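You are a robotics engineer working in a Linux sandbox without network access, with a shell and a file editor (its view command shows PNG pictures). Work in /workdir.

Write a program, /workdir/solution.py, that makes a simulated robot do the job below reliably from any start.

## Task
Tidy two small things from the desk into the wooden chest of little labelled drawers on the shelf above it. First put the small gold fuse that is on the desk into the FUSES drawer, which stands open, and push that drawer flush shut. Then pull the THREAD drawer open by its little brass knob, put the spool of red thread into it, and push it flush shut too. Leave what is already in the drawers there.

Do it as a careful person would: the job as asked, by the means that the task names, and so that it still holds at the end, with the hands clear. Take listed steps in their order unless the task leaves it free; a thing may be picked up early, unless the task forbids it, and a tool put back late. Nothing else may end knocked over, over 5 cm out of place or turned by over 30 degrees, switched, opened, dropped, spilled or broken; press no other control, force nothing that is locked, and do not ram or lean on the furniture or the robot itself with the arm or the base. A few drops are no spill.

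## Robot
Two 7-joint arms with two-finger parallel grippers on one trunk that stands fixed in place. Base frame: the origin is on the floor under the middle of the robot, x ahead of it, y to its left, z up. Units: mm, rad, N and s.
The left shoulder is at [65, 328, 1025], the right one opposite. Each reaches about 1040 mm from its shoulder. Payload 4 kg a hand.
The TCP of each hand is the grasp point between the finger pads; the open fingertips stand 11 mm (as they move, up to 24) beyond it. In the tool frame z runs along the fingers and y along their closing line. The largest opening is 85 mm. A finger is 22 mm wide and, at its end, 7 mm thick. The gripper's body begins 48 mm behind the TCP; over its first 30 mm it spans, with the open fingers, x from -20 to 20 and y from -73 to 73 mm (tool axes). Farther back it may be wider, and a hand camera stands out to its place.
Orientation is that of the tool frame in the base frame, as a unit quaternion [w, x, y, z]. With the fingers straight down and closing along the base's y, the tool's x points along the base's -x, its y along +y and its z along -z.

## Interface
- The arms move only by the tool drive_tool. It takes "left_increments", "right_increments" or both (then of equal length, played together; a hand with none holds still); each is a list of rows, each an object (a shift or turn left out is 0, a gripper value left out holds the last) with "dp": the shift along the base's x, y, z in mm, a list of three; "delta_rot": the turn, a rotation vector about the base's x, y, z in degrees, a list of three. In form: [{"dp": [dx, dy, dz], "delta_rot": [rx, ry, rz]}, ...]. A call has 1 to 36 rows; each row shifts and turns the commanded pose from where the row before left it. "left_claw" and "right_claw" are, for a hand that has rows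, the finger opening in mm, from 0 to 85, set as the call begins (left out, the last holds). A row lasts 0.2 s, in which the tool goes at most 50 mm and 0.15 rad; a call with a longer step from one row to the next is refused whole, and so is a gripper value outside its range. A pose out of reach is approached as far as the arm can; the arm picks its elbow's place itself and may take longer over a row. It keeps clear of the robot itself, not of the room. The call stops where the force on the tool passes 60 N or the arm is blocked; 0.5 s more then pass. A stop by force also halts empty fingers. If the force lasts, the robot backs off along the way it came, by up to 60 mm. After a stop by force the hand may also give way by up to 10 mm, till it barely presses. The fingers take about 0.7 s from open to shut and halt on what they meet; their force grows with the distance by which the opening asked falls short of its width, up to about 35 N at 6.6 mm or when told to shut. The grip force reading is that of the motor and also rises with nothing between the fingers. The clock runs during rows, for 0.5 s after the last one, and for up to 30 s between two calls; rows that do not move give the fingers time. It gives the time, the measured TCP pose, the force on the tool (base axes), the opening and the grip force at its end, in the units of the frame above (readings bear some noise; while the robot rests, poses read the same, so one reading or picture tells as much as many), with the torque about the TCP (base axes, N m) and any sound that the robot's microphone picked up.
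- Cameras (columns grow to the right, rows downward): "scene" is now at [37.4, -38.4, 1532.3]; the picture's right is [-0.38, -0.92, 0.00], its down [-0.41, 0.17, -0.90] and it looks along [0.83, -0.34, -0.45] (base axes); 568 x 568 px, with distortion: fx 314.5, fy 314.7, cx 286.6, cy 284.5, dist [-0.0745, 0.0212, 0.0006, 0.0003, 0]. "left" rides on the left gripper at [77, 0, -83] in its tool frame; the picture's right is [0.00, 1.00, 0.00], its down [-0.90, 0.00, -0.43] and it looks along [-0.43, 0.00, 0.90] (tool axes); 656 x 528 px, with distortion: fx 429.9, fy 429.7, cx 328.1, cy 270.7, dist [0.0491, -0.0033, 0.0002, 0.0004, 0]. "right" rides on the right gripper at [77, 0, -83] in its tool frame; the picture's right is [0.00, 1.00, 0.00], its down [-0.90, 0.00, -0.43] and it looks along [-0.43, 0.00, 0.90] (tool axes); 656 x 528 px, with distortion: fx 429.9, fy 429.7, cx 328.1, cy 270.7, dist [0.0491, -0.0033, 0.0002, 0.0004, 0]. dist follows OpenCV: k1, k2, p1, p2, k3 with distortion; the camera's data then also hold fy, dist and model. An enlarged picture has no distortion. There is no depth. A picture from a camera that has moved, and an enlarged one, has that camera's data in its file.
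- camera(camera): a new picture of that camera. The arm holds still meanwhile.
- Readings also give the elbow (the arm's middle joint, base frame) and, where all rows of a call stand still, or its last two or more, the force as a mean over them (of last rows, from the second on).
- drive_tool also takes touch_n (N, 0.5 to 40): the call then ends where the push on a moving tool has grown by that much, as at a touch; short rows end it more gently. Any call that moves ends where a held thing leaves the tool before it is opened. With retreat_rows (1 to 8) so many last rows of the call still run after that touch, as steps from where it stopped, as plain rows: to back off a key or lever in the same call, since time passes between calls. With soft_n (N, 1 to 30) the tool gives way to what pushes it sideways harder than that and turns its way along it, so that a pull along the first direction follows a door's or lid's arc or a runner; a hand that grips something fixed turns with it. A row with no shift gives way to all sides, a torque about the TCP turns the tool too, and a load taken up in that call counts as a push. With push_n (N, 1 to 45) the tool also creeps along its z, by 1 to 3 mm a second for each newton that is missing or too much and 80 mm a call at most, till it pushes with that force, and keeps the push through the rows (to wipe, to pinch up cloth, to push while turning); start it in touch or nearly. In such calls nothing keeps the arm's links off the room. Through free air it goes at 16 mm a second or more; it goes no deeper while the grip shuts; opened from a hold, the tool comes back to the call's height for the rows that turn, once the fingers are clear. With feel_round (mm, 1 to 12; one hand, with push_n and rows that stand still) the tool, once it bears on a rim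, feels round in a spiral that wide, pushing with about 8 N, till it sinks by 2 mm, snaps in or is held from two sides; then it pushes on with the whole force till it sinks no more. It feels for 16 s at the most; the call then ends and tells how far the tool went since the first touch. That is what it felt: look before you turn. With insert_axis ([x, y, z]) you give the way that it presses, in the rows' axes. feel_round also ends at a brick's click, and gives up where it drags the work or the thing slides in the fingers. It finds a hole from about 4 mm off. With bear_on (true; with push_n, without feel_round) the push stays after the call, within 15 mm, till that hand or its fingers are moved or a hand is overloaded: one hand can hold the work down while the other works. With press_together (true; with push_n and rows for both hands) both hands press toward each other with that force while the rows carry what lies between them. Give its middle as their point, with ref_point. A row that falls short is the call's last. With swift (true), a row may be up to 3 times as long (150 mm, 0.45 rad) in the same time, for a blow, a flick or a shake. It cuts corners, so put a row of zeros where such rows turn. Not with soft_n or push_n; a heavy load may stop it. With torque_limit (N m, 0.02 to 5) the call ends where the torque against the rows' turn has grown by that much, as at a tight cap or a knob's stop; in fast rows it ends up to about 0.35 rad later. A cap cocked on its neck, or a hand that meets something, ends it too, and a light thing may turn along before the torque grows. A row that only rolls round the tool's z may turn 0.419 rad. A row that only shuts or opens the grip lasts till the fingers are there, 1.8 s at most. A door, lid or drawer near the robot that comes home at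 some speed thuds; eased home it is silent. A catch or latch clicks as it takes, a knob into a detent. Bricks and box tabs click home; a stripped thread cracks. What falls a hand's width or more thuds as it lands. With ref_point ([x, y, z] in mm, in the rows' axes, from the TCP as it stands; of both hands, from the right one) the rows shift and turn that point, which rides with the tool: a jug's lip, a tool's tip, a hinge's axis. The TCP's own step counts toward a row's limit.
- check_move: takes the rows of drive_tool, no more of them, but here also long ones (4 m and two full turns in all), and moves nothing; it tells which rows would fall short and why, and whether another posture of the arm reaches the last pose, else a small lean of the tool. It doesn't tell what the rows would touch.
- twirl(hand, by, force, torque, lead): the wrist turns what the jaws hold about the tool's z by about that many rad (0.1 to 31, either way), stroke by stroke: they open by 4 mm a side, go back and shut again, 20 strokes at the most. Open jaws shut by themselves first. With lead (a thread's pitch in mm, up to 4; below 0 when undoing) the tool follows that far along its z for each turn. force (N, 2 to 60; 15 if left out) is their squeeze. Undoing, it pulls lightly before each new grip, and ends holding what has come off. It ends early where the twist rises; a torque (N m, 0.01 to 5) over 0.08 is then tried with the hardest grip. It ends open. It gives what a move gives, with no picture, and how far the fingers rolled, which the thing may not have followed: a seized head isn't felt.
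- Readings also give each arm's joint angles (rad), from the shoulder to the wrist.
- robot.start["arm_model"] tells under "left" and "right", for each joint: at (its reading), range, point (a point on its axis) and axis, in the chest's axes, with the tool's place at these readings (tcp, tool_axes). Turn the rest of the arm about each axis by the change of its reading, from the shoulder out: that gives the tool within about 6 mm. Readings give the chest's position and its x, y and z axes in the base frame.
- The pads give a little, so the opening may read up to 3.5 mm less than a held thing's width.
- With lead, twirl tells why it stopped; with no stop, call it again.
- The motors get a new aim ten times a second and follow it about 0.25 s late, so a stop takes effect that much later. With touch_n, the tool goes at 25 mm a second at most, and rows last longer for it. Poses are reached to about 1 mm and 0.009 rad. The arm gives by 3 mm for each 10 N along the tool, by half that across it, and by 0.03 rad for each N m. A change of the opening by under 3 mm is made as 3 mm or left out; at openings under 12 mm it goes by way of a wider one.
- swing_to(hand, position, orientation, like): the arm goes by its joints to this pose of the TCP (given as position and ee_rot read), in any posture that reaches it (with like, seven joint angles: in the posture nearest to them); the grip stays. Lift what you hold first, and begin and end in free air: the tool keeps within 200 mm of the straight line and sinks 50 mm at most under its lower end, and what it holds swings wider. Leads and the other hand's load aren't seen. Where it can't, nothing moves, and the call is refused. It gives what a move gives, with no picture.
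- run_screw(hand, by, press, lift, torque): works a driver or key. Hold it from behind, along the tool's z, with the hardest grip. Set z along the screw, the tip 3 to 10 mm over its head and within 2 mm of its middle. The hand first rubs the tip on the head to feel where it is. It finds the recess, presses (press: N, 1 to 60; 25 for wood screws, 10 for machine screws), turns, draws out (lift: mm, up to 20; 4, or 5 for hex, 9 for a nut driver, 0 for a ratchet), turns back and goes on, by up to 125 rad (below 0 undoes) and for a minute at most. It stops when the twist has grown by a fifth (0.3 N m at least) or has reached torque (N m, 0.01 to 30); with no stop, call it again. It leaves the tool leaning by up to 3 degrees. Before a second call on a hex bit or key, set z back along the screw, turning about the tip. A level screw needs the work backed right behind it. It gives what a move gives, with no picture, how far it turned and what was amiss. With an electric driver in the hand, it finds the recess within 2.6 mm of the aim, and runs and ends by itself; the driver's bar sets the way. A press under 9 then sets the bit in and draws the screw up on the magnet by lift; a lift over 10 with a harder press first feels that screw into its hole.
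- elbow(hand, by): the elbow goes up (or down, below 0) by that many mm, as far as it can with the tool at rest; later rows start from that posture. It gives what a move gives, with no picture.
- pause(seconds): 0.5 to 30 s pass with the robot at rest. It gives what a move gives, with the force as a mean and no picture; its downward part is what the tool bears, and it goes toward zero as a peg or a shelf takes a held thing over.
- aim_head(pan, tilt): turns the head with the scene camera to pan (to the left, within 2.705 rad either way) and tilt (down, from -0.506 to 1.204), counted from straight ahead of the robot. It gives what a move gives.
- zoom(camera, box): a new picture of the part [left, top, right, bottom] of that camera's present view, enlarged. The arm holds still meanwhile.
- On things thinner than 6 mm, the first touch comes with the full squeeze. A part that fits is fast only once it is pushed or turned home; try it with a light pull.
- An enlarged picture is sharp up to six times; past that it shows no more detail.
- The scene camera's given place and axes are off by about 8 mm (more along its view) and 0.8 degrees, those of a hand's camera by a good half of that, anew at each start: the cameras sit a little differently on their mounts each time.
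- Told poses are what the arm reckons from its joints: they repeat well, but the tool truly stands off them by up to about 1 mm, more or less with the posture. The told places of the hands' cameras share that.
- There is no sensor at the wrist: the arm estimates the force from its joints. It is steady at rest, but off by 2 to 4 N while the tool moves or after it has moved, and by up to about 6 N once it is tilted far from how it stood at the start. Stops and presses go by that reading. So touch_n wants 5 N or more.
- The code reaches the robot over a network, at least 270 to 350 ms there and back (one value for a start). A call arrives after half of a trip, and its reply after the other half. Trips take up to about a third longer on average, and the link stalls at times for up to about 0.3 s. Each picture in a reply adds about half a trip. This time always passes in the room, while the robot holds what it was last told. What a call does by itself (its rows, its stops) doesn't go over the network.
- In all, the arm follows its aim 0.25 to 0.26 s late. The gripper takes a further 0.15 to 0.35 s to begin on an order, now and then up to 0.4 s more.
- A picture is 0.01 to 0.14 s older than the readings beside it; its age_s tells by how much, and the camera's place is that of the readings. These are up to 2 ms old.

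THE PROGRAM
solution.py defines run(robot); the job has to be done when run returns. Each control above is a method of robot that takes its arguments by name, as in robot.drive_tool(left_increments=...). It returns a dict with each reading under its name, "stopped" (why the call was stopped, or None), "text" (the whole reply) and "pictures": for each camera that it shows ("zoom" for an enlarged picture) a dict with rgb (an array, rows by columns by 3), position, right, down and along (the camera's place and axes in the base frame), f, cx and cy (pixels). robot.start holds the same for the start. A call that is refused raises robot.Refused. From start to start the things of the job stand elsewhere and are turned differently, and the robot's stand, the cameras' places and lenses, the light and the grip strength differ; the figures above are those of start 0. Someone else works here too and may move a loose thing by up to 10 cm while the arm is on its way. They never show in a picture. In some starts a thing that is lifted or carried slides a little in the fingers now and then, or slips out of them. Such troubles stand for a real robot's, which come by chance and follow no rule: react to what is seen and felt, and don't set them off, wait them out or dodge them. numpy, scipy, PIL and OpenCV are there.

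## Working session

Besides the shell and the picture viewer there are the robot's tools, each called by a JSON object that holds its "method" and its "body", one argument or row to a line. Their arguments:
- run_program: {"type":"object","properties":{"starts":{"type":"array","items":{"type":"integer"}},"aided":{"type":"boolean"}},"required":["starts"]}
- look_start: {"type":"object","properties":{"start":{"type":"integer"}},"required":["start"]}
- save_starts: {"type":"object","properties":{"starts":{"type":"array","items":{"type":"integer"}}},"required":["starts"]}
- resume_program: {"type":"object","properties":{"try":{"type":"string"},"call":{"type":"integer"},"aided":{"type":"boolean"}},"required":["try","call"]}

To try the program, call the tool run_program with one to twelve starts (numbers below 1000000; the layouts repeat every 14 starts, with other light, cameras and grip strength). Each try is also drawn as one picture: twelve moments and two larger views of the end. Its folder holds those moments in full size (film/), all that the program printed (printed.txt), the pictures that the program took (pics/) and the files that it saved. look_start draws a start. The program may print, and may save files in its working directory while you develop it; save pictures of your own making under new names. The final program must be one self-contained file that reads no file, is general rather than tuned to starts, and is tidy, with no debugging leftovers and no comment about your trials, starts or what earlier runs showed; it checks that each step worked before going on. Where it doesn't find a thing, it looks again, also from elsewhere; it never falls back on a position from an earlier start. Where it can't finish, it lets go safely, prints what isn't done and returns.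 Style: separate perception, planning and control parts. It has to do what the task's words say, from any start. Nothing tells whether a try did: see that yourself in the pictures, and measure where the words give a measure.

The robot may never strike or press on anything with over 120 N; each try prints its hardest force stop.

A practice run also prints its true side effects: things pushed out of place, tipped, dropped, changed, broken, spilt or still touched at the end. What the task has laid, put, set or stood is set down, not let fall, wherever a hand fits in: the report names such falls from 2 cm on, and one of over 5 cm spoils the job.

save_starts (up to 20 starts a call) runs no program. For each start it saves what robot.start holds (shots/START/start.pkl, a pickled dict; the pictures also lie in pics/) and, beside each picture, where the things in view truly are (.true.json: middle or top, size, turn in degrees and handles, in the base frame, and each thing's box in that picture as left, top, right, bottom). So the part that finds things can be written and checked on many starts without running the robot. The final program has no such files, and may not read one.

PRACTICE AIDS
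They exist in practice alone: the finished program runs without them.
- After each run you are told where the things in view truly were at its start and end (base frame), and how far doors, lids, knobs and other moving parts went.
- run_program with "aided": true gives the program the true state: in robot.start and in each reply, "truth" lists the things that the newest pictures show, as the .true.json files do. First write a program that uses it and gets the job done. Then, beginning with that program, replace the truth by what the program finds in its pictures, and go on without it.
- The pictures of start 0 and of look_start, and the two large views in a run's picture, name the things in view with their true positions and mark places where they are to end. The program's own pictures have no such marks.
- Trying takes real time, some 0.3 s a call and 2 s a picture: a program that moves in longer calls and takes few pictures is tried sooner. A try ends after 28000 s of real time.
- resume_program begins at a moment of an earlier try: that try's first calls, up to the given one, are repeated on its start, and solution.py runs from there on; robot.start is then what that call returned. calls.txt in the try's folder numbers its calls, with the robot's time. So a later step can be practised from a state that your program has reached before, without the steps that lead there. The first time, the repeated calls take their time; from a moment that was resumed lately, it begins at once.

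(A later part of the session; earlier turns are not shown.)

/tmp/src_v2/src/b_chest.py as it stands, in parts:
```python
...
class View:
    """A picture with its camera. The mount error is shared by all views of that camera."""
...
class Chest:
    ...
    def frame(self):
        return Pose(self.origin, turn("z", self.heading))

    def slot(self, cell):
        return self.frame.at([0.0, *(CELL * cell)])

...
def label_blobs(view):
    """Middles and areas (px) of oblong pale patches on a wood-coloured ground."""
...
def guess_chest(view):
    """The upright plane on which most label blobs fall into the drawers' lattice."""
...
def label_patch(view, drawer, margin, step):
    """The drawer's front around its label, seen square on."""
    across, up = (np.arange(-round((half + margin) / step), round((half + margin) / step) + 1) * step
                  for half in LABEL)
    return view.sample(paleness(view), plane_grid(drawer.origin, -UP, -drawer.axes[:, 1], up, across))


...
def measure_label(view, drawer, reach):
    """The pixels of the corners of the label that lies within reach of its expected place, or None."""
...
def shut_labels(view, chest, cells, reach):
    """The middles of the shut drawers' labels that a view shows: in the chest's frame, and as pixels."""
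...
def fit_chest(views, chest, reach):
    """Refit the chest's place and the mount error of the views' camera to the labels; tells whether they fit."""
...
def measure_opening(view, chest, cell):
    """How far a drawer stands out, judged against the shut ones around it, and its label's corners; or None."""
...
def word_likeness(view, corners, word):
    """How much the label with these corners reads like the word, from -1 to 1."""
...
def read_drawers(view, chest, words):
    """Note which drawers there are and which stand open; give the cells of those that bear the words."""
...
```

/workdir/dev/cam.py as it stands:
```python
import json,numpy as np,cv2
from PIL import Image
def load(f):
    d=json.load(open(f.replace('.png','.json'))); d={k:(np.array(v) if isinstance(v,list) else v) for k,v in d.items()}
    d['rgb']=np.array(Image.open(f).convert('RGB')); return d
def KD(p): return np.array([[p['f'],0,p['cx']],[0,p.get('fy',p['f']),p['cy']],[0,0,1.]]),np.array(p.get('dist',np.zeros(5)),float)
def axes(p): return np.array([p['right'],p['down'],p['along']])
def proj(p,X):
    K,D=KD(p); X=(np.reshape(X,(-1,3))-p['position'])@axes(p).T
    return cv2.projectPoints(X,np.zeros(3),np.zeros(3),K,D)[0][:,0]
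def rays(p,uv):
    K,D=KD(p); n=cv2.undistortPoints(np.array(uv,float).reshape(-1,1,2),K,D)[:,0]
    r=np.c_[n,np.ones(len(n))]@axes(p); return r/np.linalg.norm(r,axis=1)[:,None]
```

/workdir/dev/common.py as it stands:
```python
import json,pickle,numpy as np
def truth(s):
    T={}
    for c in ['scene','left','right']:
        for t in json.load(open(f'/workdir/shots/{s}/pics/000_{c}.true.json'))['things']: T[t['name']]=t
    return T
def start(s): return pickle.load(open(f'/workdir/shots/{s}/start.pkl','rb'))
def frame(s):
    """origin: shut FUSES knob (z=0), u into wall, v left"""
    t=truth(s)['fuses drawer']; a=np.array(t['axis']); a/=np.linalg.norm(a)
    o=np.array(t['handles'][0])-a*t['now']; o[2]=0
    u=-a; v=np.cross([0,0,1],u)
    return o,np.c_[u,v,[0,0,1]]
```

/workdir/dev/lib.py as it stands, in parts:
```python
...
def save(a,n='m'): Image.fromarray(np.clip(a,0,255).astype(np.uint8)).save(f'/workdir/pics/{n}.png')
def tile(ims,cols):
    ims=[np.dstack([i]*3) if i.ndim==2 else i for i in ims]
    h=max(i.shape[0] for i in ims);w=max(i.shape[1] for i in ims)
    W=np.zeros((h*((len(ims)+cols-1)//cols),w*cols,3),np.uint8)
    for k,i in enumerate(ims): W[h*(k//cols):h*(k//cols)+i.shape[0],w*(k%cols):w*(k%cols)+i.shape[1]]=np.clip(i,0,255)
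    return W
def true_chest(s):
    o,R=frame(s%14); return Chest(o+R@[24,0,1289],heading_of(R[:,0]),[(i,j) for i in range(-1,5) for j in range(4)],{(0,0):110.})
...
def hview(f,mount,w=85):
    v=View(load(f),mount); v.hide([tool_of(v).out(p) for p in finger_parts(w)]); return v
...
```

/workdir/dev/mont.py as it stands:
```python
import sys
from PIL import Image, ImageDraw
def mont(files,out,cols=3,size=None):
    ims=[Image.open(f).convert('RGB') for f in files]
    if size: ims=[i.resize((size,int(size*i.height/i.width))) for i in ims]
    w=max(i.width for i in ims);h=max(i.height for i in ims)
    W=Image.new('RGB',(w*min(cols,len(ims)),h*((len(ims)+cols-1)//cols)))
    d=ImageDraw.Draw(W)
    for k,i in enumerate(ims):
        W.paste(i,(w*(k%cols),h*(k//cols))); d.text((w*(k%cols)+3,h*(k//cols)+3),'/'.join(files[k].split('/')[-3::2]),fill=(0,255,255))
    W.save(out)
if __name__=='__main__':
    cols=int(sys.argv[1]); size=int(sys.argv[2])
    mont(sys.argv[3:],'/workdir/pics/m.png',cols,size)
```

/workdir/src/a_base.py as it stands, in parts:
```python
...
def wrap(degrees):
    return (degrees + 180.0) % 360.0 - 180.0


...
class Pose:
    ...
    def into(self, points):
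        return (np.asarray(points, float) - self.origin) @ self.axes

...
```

{"method": "run_program", "body": {
  "starts": [112,131,137,143,149],
  "aided": true
}}

```text
start 112: the program ran to its end; ended at 372 s after 142 calls; force stops 0; side effects: none; picture: runs/031_start112/film.png
truly, at the start (base frame, mm): plug fuse middle [671.0, -138.0, 774.0], turned 132.0 degrees; fuses drawer middle [875.0, -459.0, 1261.0], slid to 110.0 (shut 0.0, open 115.0); thread drawer middle [879.0, -611.0, 1261.0], slid to 0.0 (shut 0.0, open 115.0); thread spool middle [750.0, -272.0, 782.0], turned -157.0 degrees; brooch middle [453.0, -438.0, 766.0], turned -135.0 degrees; reading glasses middle [552.0, -339.0, 769.0], turned -135.0 degrees; Monday evening lid middle [480.0, -582.0, 784.0], turned to -0.0 degrees (shut 0.0, open 125.0); Tuesday evening lid middle [462.0, -600.0, 784.0], turned to -0.0 degrees (shut 0.0, open 125.0)
truly, at the end (base frame, mm): fuses drawer middle [953.0, -537.0, 1261.0], slid to 0.0 (shut 0.0, open 115.0); thread drawer middle [879.0, -611.0, 1261.0], slid to -0.0 (shut 0.0, open 115.0); Wednesday evening lid middle [443.0, -619.0, 784.0], turned to -0.0 degrees (shut 0.0, open 125.0); Tuesday evening lid middle [462.0, -600.0, 784.0], turned to -0.0 degrees (shut 0.0, open 125.0); Thursday evening lid middle [425.0, -637.0, 784.0], turned to -0.0 degrees (shut 0.0, open 125.0); Monday evening lid middle [480.0, -582.0, 784.0], turned to -0.0 degrees (shut 0.0, open 125.0); rechargeable battery middle [295.0, -596.0, 766.0], turned -135.0 degrees; Friday evening lid middle [407.0, -656.0, 784.0], turned to -0.0 degrees (shut 0.0, open 125.0); Saturday evening lid middle [388.0, -674.0, 784.0], turned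 to -0.0 degrees (shut 0.0, open 125.0); brooch middle [453.0, -438.0, 766.0], turned -135.0 degrees; evening pill box middle [426.0, -638.0, 771.0], turned -135.0 degrees; Sunday evening lid middle [370.0, -692.0, 784.0], turned to -0.0 degrees (shut 0.0, open 125.0); rechargeable battery middle [263.0, -628.0, 766.0], turned -135.0 degrees; rechargeable battery middle [231.0, -659.0, 766.0], turned -135.0 degrees; ultrasonic cleaner clean key middle [624.0, -519.0, 793.0], slid to -0.0 (shut 0.0, open 4.0); clock winding crank middle [569.0, -786.0, 1295.0], turned to 0.0 degrees (shut 0.0, open 360.0)
truly, parts that move: fuses drawer slides from 0 (shut) to 115 (open) mm: 110 at the start, -0 to 110.2 on the way, 0 at the end; thread drawer slides from 0 (shut) to 115 (open) mm: 0 at the start, 0 to 106.4 on the way, -0 at the end; Monday evening lid turns from 0 (shut) to 125 (open) degrees: -0 at the start, -0 to -0 on the way, -0 at the end; Tuesday evening lid turns from 0 (shut) to 125 (open) degrees: -0 at the start, -0 to -0 on the way, -0 at the end; Wednesday evening lid turns from 0 (shut) to 125 (open) degrees: -0 at the start, -0 to -0 on the way, -0 at the end; Thursday evening lid turns from 0 (shut) to 125 (open) degrees: -0 at the start, -0 to -0 on the way, -0 at the end; Friday evening lid turns from 0 (shut) to 125 (open) degrees: -0 at the start, -0 to -0 on the way, -0 at the end; Saturday evening lid turns from 0 (shut) to 125 (open) degrees: -0 at the start, -0 to -0 on the way, -0 at the end
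The fuse and the spool are in their drawers, and both drawers are shut.

start 131: the program ran to its end; ended at 397 s after 152 calls; force stops 0; side effects: none; picture: runs/031_start131/film.png
truly, at the start (base frame, mm): plug fuse middle [692.0, -412.0, 774.0], turned -87.0 degrees; fuses drawer middle [805.0, -530.0, 1261.0], slid to 110.0 (shut 0.0, open 115.0); thread spool middle [618.0, -332.0, 782.0], turned 88.0 degrees; reading glasses middle [481.0, -410.0, 769.0], turned -135.0 degrees; brooch middle [382.0, -509.0, 766.0], turned -135.0 degrees
truly, at the end (base frame, mm): fuses drawer middle [882.0, -608.0, 1261.0], slid to -0.0 (shut 0.0, open 115.0); thread drawer middle [808.0, -682.0, 1261.0], slid to -0.0 (shut 0.0, open 115.0); brooch middle [382.0, -509.0, 766.0], turned -135.0 degrees; Monday evening lid middle [409.0, -653.0, 784.0], turned to -0.0 degrees (shut 0.0, open 125.0); Tuesday evening lid middle [391.0, -671.0, 784.0], turned to -0.0 degrees (shut 0.0, open 125.0); Wednesday evening lid middle [373.0, -689.0, 784.0], turned to -0.0 degrees (shut 0.0, open 125.0); Thursday evening lid middle [354.0, -708.0, 784.0], turned to -0.0 degrees (shut 0.0, open 125.0); reading glasses middle [481.0, -410.0, 769.0], turned -135.0 degrees; ultrasonic cleaner clean key middle [553.0, -590.0, 793.0], slid to -0.0 (shut 0.0, open 4.0); Friday evening lid middle [336.0, -726.0, 784.0], turned to -0.0 degrees (shut 0.0, open 125.0); evening pill box middle [355.0, -709.0, 771.0], turned -135.0 degrees; rechargeable battery middle [224.0, -667.0, 766.0], turned -135.0 degrees; Saturday evening lid middle [318.0, -745.0, 784.0], turned to -0.0 degrees (shut 0.0, open 125.0); ultrasonic cleaner lid middle [649.0, -621.0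, 862.0], turned to -0.0 degrees (shut 0.0, open 105.0); Sunday evening lid middle [299.0, -763.0, 784.0], turned to -0.0 degrees (shut 0.0, open 125.0); rechargeable battery middle [193.0, -698.0, 766.0], turned -135.0 degrees
truly, parts that move: fuses drawer slides from 0 (shut) to 115 (open) mm: 110 at the start, -0 to 110 on the way, -0 at the end; Monday evening lid turns from 0 (shut) to 125 (open) degrees: -0 at the start, -0 to -0 on the way, -0 at the end; Tuesday evening lid turns from 0 (shut) to 125 (open) degrees: -0 at the start, -0 to -0 on the way, -0 at the end; Wednesday evening lid turns from 0 (shut) to 125 (open) degrees: -0 at the start, -0 to -0 on the way, -0 at the end; Thursday evening lid turns from 0 (shut) to 125 (open) degrees: -0 at the start, -0 to -0 on the way, -0 at the end; ultrasonic cleaner clean key slides from 0 (shut) to 4 (open) mm: -0 at the start, -0 to -0 on the way, -0 at the end; Friday evening lid turns from 0 (shut) to 125 (open) degrees: -0 at the start, -0 to -0 on the way, -0 at the end; Saturday evening lid turns from 0 (shut) to 125 (open) degrees: -0 at the start, -0 to -0 on the way, -0 at the end
The fuse and the spool are in their drawers, and both drawers are shut.

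start 137: the program ran to its end; ended at 140 s after 54 calls; force stops 0; side effects: none; picture: runs/031_start137/film.png
truly, at the start (base frame, mm): plug fuse middle [686.0, 132.0, 774.0], turned 57.0 degrees; fuses drawer middle [894.0, -156.0, 1261.0], slid to 110.0 (shut 0.0, open 115.0); thread drawer middle [1004.0, -261.0, 1261.0], slid to 0.0 (shut 0.0, open 115.0); thread spool middle [672.0, -106.0, 782.0], turned -4.0 degrees; reading glasses middle [580.0, -300.0, 769.0], turned -90.0 degrees; pill cup middle [600.0, 270.0, 780.0], turned -90.0 degrees; plant mister trigger middle [743.0, 464.0, 964.0], turned to -0.0 degrees (shut 0.0, open 24.0); brooch middle [580.0, -440.0, 766.0], turned -90.0 degrees; plant mister middle [712.0, 476.0, 908.0], turned 70.0 degrees
truly, at the end (base frame, mm): plug fuse middle [686.0, 132.0, 774.0], turned 57.0 degrees; fuses drawer middle [894.0, -156.0, 1261.0], slid to 110.0 (shut 0.0, open 115.0); thread drawer middle [1004.0, -261.0, 1261.0], slid to 0.0 (shut 0.0, open 115.0); thread spool middle [672.0, -106.0, 782.0], turned -4.0 degrees; brooch middle [580.0, -440.0, 766.0], turned -90.0 degrees; plant mister middle [712.0, 476.0, 908.0], turned 70.0 degrees; plant mister trigger middle [743.0, 464.0, 964.0], turned to -0.0 degrees (shut 0.0, open 24.0); rechargeable battery middle [580.0, -663.0, 766.0], turned -90.0 degrees; rechargeable battery middle [580.0, -708.0, 766.0], turned -90.0 degrees; reading glasses middle [580.0, -300.0, 769.0], turned -90.0 degrees
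truly, parts that move: fuses drawer slides from 0 (shut) to 115 (open) mm: 110 at the start, 110 to 110 on the way, 110 at the end; thread drawer slides from 0 (shut) to 115 (open) mm: 0 at the start, 0 to 0 on the way, 0 at the end; plant mister trigger turns from 0 (shut) to 24 (open) degrees: -0 at the start, -0 to -0 on the way, -0 at the end; magnets drawer slides from 0 (shut) to 115 (open) mm: 0 at the start, 0 to 0 on the way, 0 at the end; chalk drawer slides from 0 (shut) to 115 (open) mm: 0 at the start, 0 to 0 on the way, 0 at the end; beads drawer slides from 0 (shut) to 115 (open) mm: 0 at the start, 0 to 0 on the way, 0 at the end; rings drawer slides from 0 (shut) to 115 (open) mm: 0 at the start, 0 to 0 on the way, 0 at the end; dice drawer slides from 0 (shut) to 115 (open) mm: 0 at the start, 0 to 0 on the way, 0 at the end
Starting the step anew: the right hand's camera did not make out the chest.
Stopped: the right hand's camera did not make out the chest. Not done: put the fuse into the FUSES drawer; push the FUSES drawer shut; pull the THREAD drawer open and put the spool into it; push the THREAD drawer shut.

start 143: the program ran to its end; ended at 407 s after 152 calls; force stops 0; side effects: none; picture: runs/031_start143/film.png
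truly, at the start (base frame, mm): plug fuse middle [691.0, -507.0, 774.0], turned -16.0 degrees; fuses drawer middle [344.0, -894.0, 1261.0], slid to 110.0 (shut 0.0, open 115.0); thread drawer middle [239.0, -1004.0, 1261.0], slid to 0.0 (shut 0.0, open 115.0)
truly, at the end (base frame, mm): fuses drawer middle [344.0, -1004.0, 1261.0], slid to -0.0 (shut 0.0, open 115.0); thread drawer middle [239.0, -1004.0, 1261.0], slid to -0.0 (shut 0.0, open 115.0); right hearing aid middle [421.0, -596.0, 765.0], turned -180.0 degrees; left hearing aid middle [501.0, -596.0, 765.0], turned -180.0 degrees; reading glasses middle [200.0, -580.0, 769.0], turned 180.0 degrees; hearing aid dryer dry key middle [416.0, -763.0, 791.0], slid to -0.0 (shut 0.0, open 4.0); hearing aid dryer lid middle [440.0, -835.0, 821.0], turned to -0.0 degrees (shut 0.0, open 105.0); hearing aid dryer middle [440.0, -813.0, 787.0], turned 180.0 degrees; ultrasonic cleaner lid middle [170.0, -848.0, 862.0], turned to -0.0 degrees (shut 0.0, open 105.0); ultrasonic cleaner clean key middle [124.0, -758.0, 793.0], slid to -0.0 (shut 0.0, open 4.0)
truly, parts that move: fuses drawer slides from 0 (shut) to 115 (open) mm: 110 at the start, -0 to 110.1 on the way, -0 at the end; thread drawer slides from 0 (shut) to 115 (open) mm: 0 at the start, 0 to 109.1 on the way, -0 at the end; ultrasonic cleaner lid turns from 0 (shut) to 105 (open) degrees: -0 at the start, -0 to -0 on the way, -0 at the end; ultrasonic cleaner clean key slides from 0 (shut) to 4 (open) mm: -0 at the start, -0 to -0 on the way, -0 at the end; hearing aid dryer dry key slides from 0 (shut) to 4 (open) mm: -0 at the start, -0 to -0 on the way, -0 at the end; hearing aid dryer lid turns from 0 (shut) to 105 (open) degrees: -0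 at the start, -0 to -0 on the way, -0 at the end; magnets drawer slides from 0 (shut) to 115 (open) mm: 0 at the start, 0 to 0 on the way, 0 at the end; chalk drawer slides from 0 (shut) to 115 (open) mm: 0 at the start, 0 to 0 on the way, 0 at the end
The fuse and the spool are in their drawers, and both drawers are shut.

start 149: the program ran to its end; ended at 458 s after 166 calls; force stops 0; side effects: none; picture: runs/031_start149/film.png
truly, at the start (base frame, mm): plug fuse middle [641.0, 100.0, 774.0], turned -98.0 degrees; fuses drawer middle [894.0, 44.0, 1261.0], slid to 110.0 (shut 0.0, open 115.0); thread drawer middle [1004.0, -61.0, 1261.0], slid to 0.0 (shut 0.0, open 115.0); thread spool middle [611.0, 17.0, 782.0], turned 112.0 degrees; brooch middle [580.0, -240.0, 766.0], turned -90.0 degrees; rechargeable battery middle [580.0, -463.0, 766.0], turned -90.0 degrees; pill cup middle [600.0, 470.0, 780.0], turned -90.0 degrees
truly, at the end (base frame, mm): plug fuse middle [975.0, 32.0, 1253.0], turned -108.0 degrees; fuses drawer middle [1004.0, 44.0, 1261.0], slid to -0.0 (shut 0.0, open 115.0); thread drawer middle [1004.0, -61.0, 1261.0], slid to -0.0 (shut 0.0, open 115.0); rechargeable battery middle [580.0, -508.0, 766.0], turned -90.0 degrees; rechargeable battery middle [580.0, -553.0, 766.0], turned -90.0 degrees; rechargeable battery middle [580.0, -463.0, 766.0], turned -90.0 degrees; pill cup middle [600.0, 470.0, 780.0], turned -90.0 degrees; shopping list middle [580.0, -680.0, 761.0], its own corners [[506.0, -636.0, 760.0], [515.0, -736.0, 761.0], [654.0, -724.0, 760.0], [645.0, -624.0, 760.0]], 100% lying open; plant mister trigger middle [743.0, 664.0, 964.0], turned to -0.0 degrees (shut 0.0, open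 24.0); plant mister middle [712.0, 676.0, 908.0], turned 70.0 degrees
truly, parts that move: fuses drawer slides from 0 (shut) to 115 (open) mm: 110 at the start, -0 to 110.1 on the way, -0 at the end; thread drawer slides from 0 (shut) to 115 (open) mm: 0 at the start, 0 to 107.4 on the way, -0 at the end; plant mister trigger turns from 0 (shut) to 24 (open) degrees: -0 at the start, -0 to -0 on the way, -0 at the end; chalk drawer slides from 0 (shut) to 115 (open) mm: 0 at the start, 0 to 0 on the way, 0 at the end; spares drawer slides from 0 (shut) to 115 (open) mm: 0 at the start, 0 to 0 on the way, 0 at the end; magnets drawer slides from 0 (shut) to 115 (open) mm: 0 at the start, 0 to 0 on the way, 0 at the end; dice drawer slides from 0 (shut) to 115 (open) mm: 0 at the start, 0 to 0 on the way, 0 at the end; thimbles drawer slides from 0 (shut) to 115 (open) mm: 0 at the start, 0 to 0 on the way, 0 at the end
The fuse and the spool are in their drawers, and both drawers are shut.
```

```bash
cd /workdir && for r in 112 131 143 149; do echo "== $r"; grep "## held\|## release\|## cal" runs/031_start$r/trace.txt | sed -E 's/^## //; s/ +/ /g' | cut -c1-70 | tr '\n' ';'; echo; done; P=runs/031_start137/pics; ls $P/*.png | xargs -n1 basename | tr '\n' ' '; python3 dev/mont.py 4 330 $(ls $P/*.png | grep -v 000_ | head -11)
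```

```text
== 112
cal right [ 4.8 -0.3 -2.5] 0.17 [-3.77, 0.49, -7.86, 0.23, -0.1, -0.06;held off [ 0.2 -2.2 6.3] tilt 0 op 28.1;held off [ 1.1 -1.6 5. ] tilt 0 op 28.1;held off [ 0.9 -2.9 5.9] tilt 0 op 28.1;release fuse at [40.2 8.4 -0.4] fall 35.5 pitch 30 yaw 30;held off [ 1.3 -1.4 1.3] tilt 1 op 29.9;held off [ 1.3 -3.1 2.9] tilt 1 op 29.9;held off [ 0.9 -3.3 1.6] tilt 1 op 29.9;release spool at [ 54.6 -17.9 1.9] fall 29.6 pitch 36 yaw 36;
== 131
cal right [0.6 0.2 0. ] -0.04 [-1.53, 0.49, 5.62, -0.36, 0.07, 0.03];held off [ 0.5 0.4 -0.6] tilt 0 op 22.1;held off [ 0.3 0.7 -0.5] tilt 7 op 22.1;held off [0.2 0.2 0.1] tilt 7 op 22.1;release fuse at [57.9 -0.8 -7. ] fall 27.4 pitch 33 yaw 12;held off [ 0.6 0.5 -1. ] tilt 0 op 28.3;held off [ 0.7 0. -0.2] tilt 0 op 28.3;held off [-0.1 0.2 0. ] tilt 0 op 28.3;release spool at [ 56.1 -17.9 3. ] fall 30.9 pitch 36 yaw 48;
== 143
cal right [-0.9 0.5 -0.7] -0.03 [-0.4, -4.27, 1.13, 0.33, 0.02, 0.32];held off [ 0.1 0.1 -0. ] tilt 0 op 21.1;held off [0.9 1.3 0.1] tilt 0 op 21.1;held off [ 0. 0.5 -0.3] tilt 1 op 21.1;release fuse at [ 51.5 -7.6 -14.4] fall 21.5 pitch 45 yaw 6;held off [0.6 2.6 0. ] tilt 0 op 28.8;held off [1.5 1.4 0.2] tilt 0 op 28.8;held off [1.8 1.1 0.2] tilt 0 op 28.8;release spool at [ 54.4 -20.4 6.1] fall 34.1 pitch 33 yaw -18;
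== 149
cal left [0.9 0.3 0.1] -0.02 [-0.02, 1.59, 1.11, 0.13, -0.23, 0.01];held off [-0.4 0.1 -1.2] tilt 0 op 21.2;held off [-0.1 0.8 0. ] tilt 13 op 21.2;held off [ 0.2 0.5 -0.6] tilt 13 op 21.2;release fuse at [39.8 -9.2 4.7] fall 37.9 pitch 21 yaw -30;cal right [ 0.6 1.1 -0.2] -0.09 [-3.68, -0.69, 0.35, 0.15, -0.39, 0.29;held off [-0.7 0.4 -0.3] tilt 1 op 28.8;held off [-0.8 0.8 -0.1] tilt 3 op 28.8;held off [-0.6 1.2 0.2] tilt 2 op 28.8;release spool at [ 53.9 -19.2 8.6] fall 36.2 pitch 21 yaw 18;
000_left.png 000_right.png 000_scene.png 006_scene.png 008_scene.png 009_zoom.png 011_scene.png 013_scene.png 014_zoom.png 016_scene.png 018_scene.png 019_zoom.png 021_scene.png 023_scene.png 024_zoom.png 027_right.png 030_right.png 033_right.png 035_right.png 038_right.png 042_right.png 045_right.png 049_right.png 052_right.png 054_right.png 057_right.png 059_right.png 063_right.png 066_right.png 
```

View /workdir/pics/m.png

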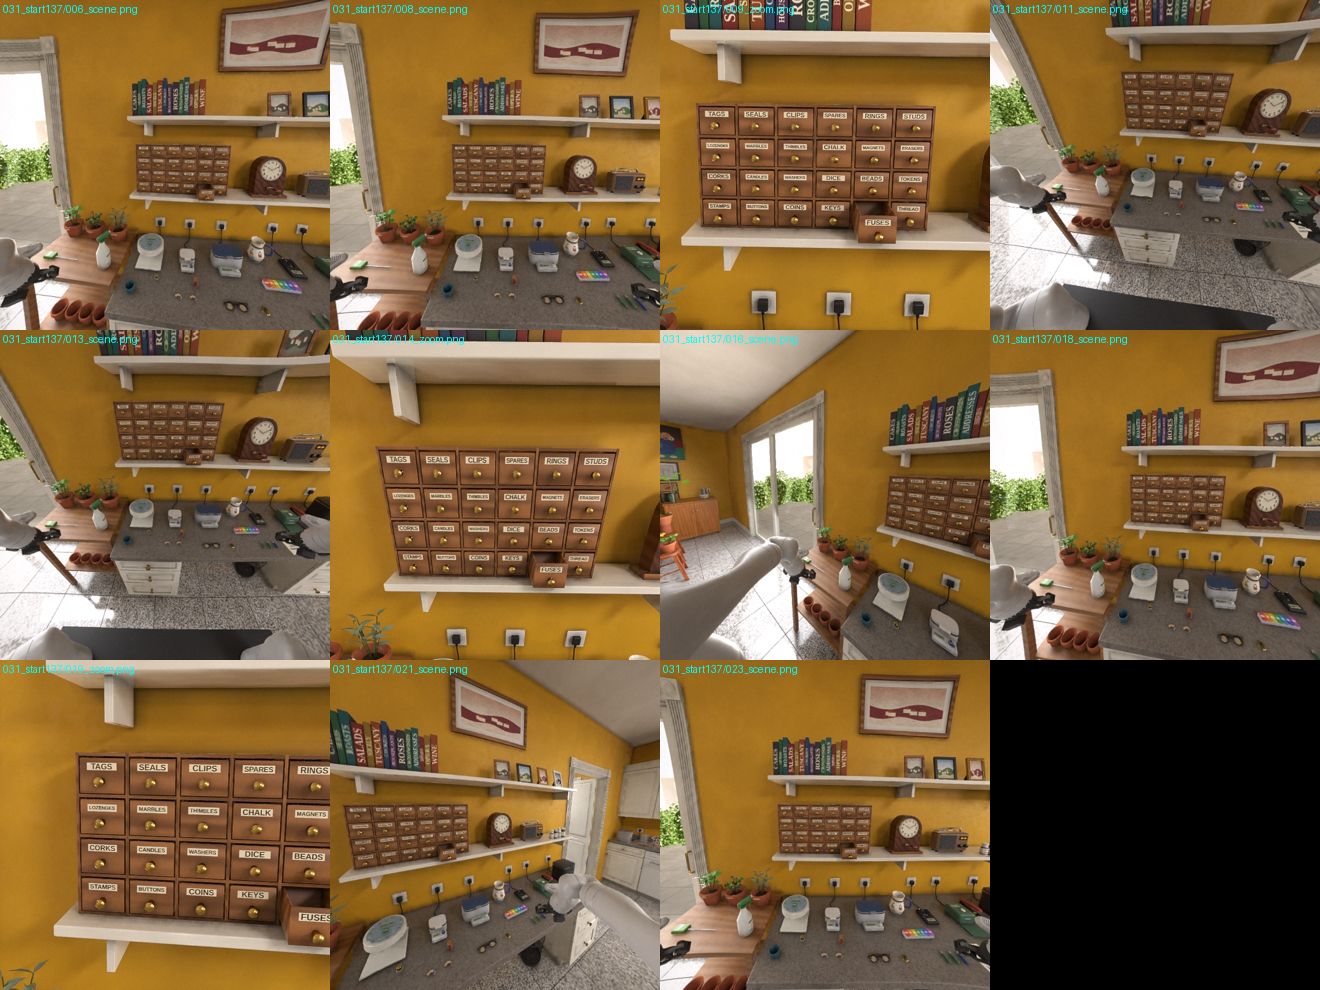

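```bash
cd /workdir/dev && cat > t25.py <<'EOF'
from lib import *
P='/workdir/runs/031_start137/pics/'
T=true_chest(137)
for f in ('009_zoom','014_zoom','019_zoom','024_zoom'):
    v=View(load(P+f+'.png')); b=label_blobs(v); c=guess_chest(v)
    print(f,len(b),c and (T.frame.into(c.origin),c.heading,len(c.cells)))
    if c is None: continue
    for r in (15.,6.):
        n=len(shut_labels(v,c,c.cells,r)[0]); print('  ',r,n,fit_chest([v],c,r),T.frame.into(c.origin),round(c.heading,1),v.mount_error)
    print('  ',read_drawers(v,c,['FUSES','THREAD']),c.openings,len(c.cells))
m=np.zeros(6); ims=[]
for n in (27,30,33,35,38,42,45):
    v=hview(P+'%03d_right.png'%n,m); print(n,len(shut_labels(v,c,c.cells,32.)[0]),len(shut_labels(v,T,T.cells,15.)[0])); ims.append(cv2.resize(v.rgb,None,fx=.6,fy=.6))
save(tile(ims[:6],3))
EOF
python3 t25.py
```

```text
009_zoom 29 (array([  5.48,  97.76, 228.63]), np.float64(-7.168539095156346), 24)
   15.0 23 True [ 25.7   94.22 231.15] -0.8 [ 0.   -0.    0.    0.25  0.11 -0.67]
   6.0 23 True [ 27.99  94.16 234.82] -0.6 [ 0.    0.    0.    0.49  0.11 -0.7 ]
   {'FUSES': (-1, -3)} {(-1, -3): 109.79427563355767} 24
014_zoom 29 (array([ -1.48,  92.45, 217.16]), np.float64(-4.379037299626745), 24)
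   15.0 23 True [ 14.52  89.49 219.76] -0.9 [ 0.   -0.    0.    0.21  0.25 -0.37]
   6.0 23 True [ 14.52  89.52 218.93] -0.8 [-0.   -0.   -0.    0.16  0.25 -0.37]
   {'FUSES': (-1, -3)} {(-1, -3): 108.9009894386341} 24
019_zoom 23 (array([  6.38,  99.95, 228.59]), np.float64(-4.814497272526346), 20)
   15.0 16 True [ 27.84  96.98 232.23] -0.4 [ 0.   -0.    0.    0.33  0.12 -0.73]
   6.0 17 True [ 27.27  97.03 231.98] -0.5 [-0.    0.    0.    0.31  0.11 -0.71]
   {} {} 20
024_zoom 28 (array([  5.56,  96.95, 229.13]), np.float64(-7.062196343758982), 24)
   15.0 22 True [ 27.6   92.82 236.  ] -0.6 [-0.    0.    0.    0.56  0.12 -0.71]
   6.0 23 True [ 28.73  92.8  237.18] -0.4 [-0.    0.    0.    0.64  0.12 -0.73]
   {'FUSES': (-1, -3), 'THREAD': (-2, -3)} {(-1, -3): 109.50851390279963} 24
27 0 7
30 0 7
33 0 6
35 0 8
38 0 8
42 0 9
45 0 12
```

View /workdir/pics/m.png

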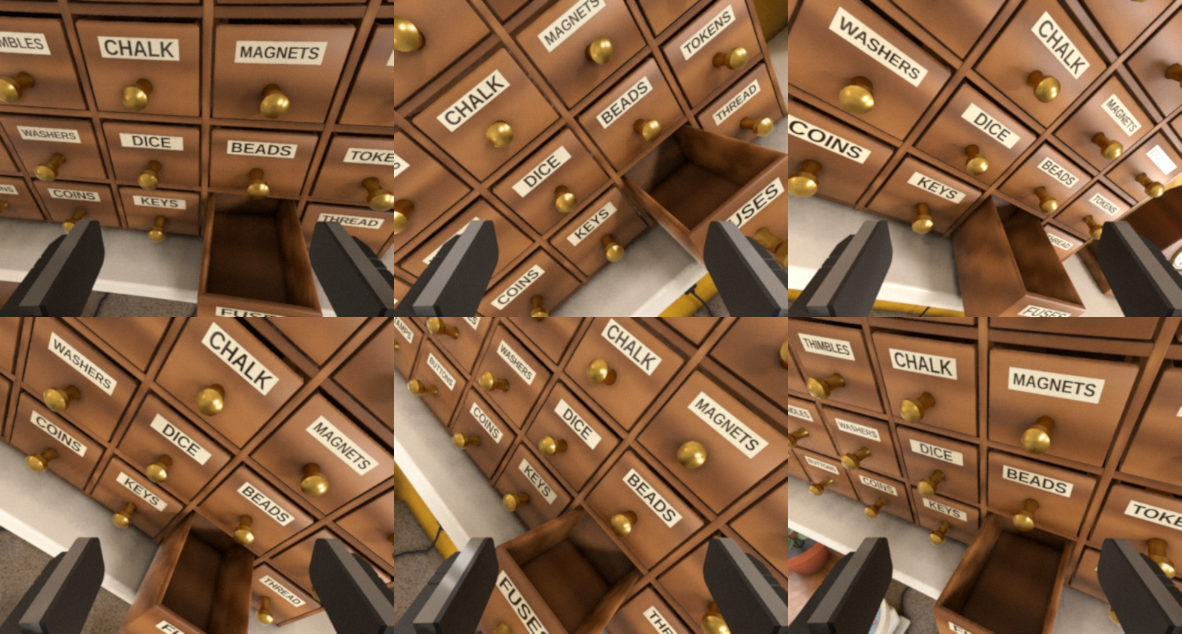

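```bash
cd /workdir/dev && cat > t26.py <<'EOF'
from lib import *
import os
seen=set(); E=[]
for d in sorted(glob.glob('/workdir/runs/*_start*')):
    s=int(d.split('start')[1]); Z=sorted(glob.glob(d+'/pics/*_zoom.png'))
    if s in seen or not Z or int(os.path.basename(d)[:3])<7: continue
    seen.add(s); T=true_chest(s); v=View(load(Z[0])); c=guess_chest(v)
    if c is None or not all(fit_chest([v],c,r) for r in (15.,6.)): print(s,'nofit'); continue
    cells=read_drawers(v,c,['FUSES','THREAD'])
    cell=min(c.cells,key=lambda k:np.linalg.norm(c.slot(k).origin-T.origin)); e=T.frame.into(c.slot(cell).origin); E.append([*e,wrap(c.heading-T.heading)])
    th=(cell[0]-1,cell[1]); m=measure_opening(v,c,th)
    if len(Z)>1 or len(cells)<2 or np.abs(e).max()>19: print(s,s%14,len(Z),e.round(),len(cells),m and round(word_likeness(v,m[1],'THREAD'),2))
E=np.array(E); print(len(E),E.mean(0),E.std(0),np.abs(E).max(0))
EOF
python3 t26.py
cat > t27.py <<'EOF'
from lib import *
ims=[]
for f in ('009_zoom','014_zoom','024_zoom'):
    v=View(load('/workdir/runs/031_start137/pics/'+f+'.png')); c=guess_chest(v); [fit_chest([v],c,r) for r in (15.,6.)]
    p=label_patch(v,c.slot((-2,-3)),11,0.5); ims.append(cv2.resize(p,None,fx=2,fy=2)); print(measure_label(v,c.slot((-2,-3)),6.),measure_opening(v,c,(-2,-3)))
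save(tile(ims,3))
EOF
python3 t27.py
```

```text
30 2 1 [ 20.   3. -10.] 2 0.79
35 7 1 [-22. -18.   7.] 2 0.77
40 12 1 [-25.  -4.   6.] 2 0.82
71 1 1 [-20.  16.  -2.] 2 0.7
101 3 1 [10. 20. -6.] 2 0.77
113 1 1 [ 3. 19.  7.] 2 0.76
122 10 3 [-5.  3.  6.] 1 0.59
137 11 4 [ 27. -11. -20.] 1 0.53
47 [-0.69  2.11  3.01  0.1 ] [10.79  9.07  5.96  0.45] [26.89 19.52 20.18  1.34]
[[408.03 354.35]
 [446.85 355.61]
 [446.24 364.41]
 [407.49 363.74]] (1.1228131853271774, array([[408.07, 354.37],
       [446.82, 355.59],
       [446.2 , 364.46],
       [407.54, 363.67]]))
[[411.3  388.88]
 [445.16 389.56]
 [443.54 397.66]
 [409.9  397.56]] (0.982983517222614, array([[411.3 , 388.88],
       [445.16, 389.56],
       [443.54, 397.66],
       [409.9 , 397.56]]))
[[423.   371.4 ]
 [461.45 372.  ]
 [460.89 380.78]
 [422.52 380.6 ]] (1.4255989534229898, array([[423.  , 371.4 ],
       [461.45, 372.  ],
       [460.89, 380.78],
       [422.52, 380.6 ]]))
```

View /workdir/pics/m.png

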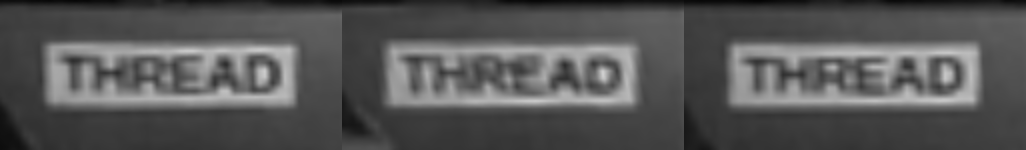

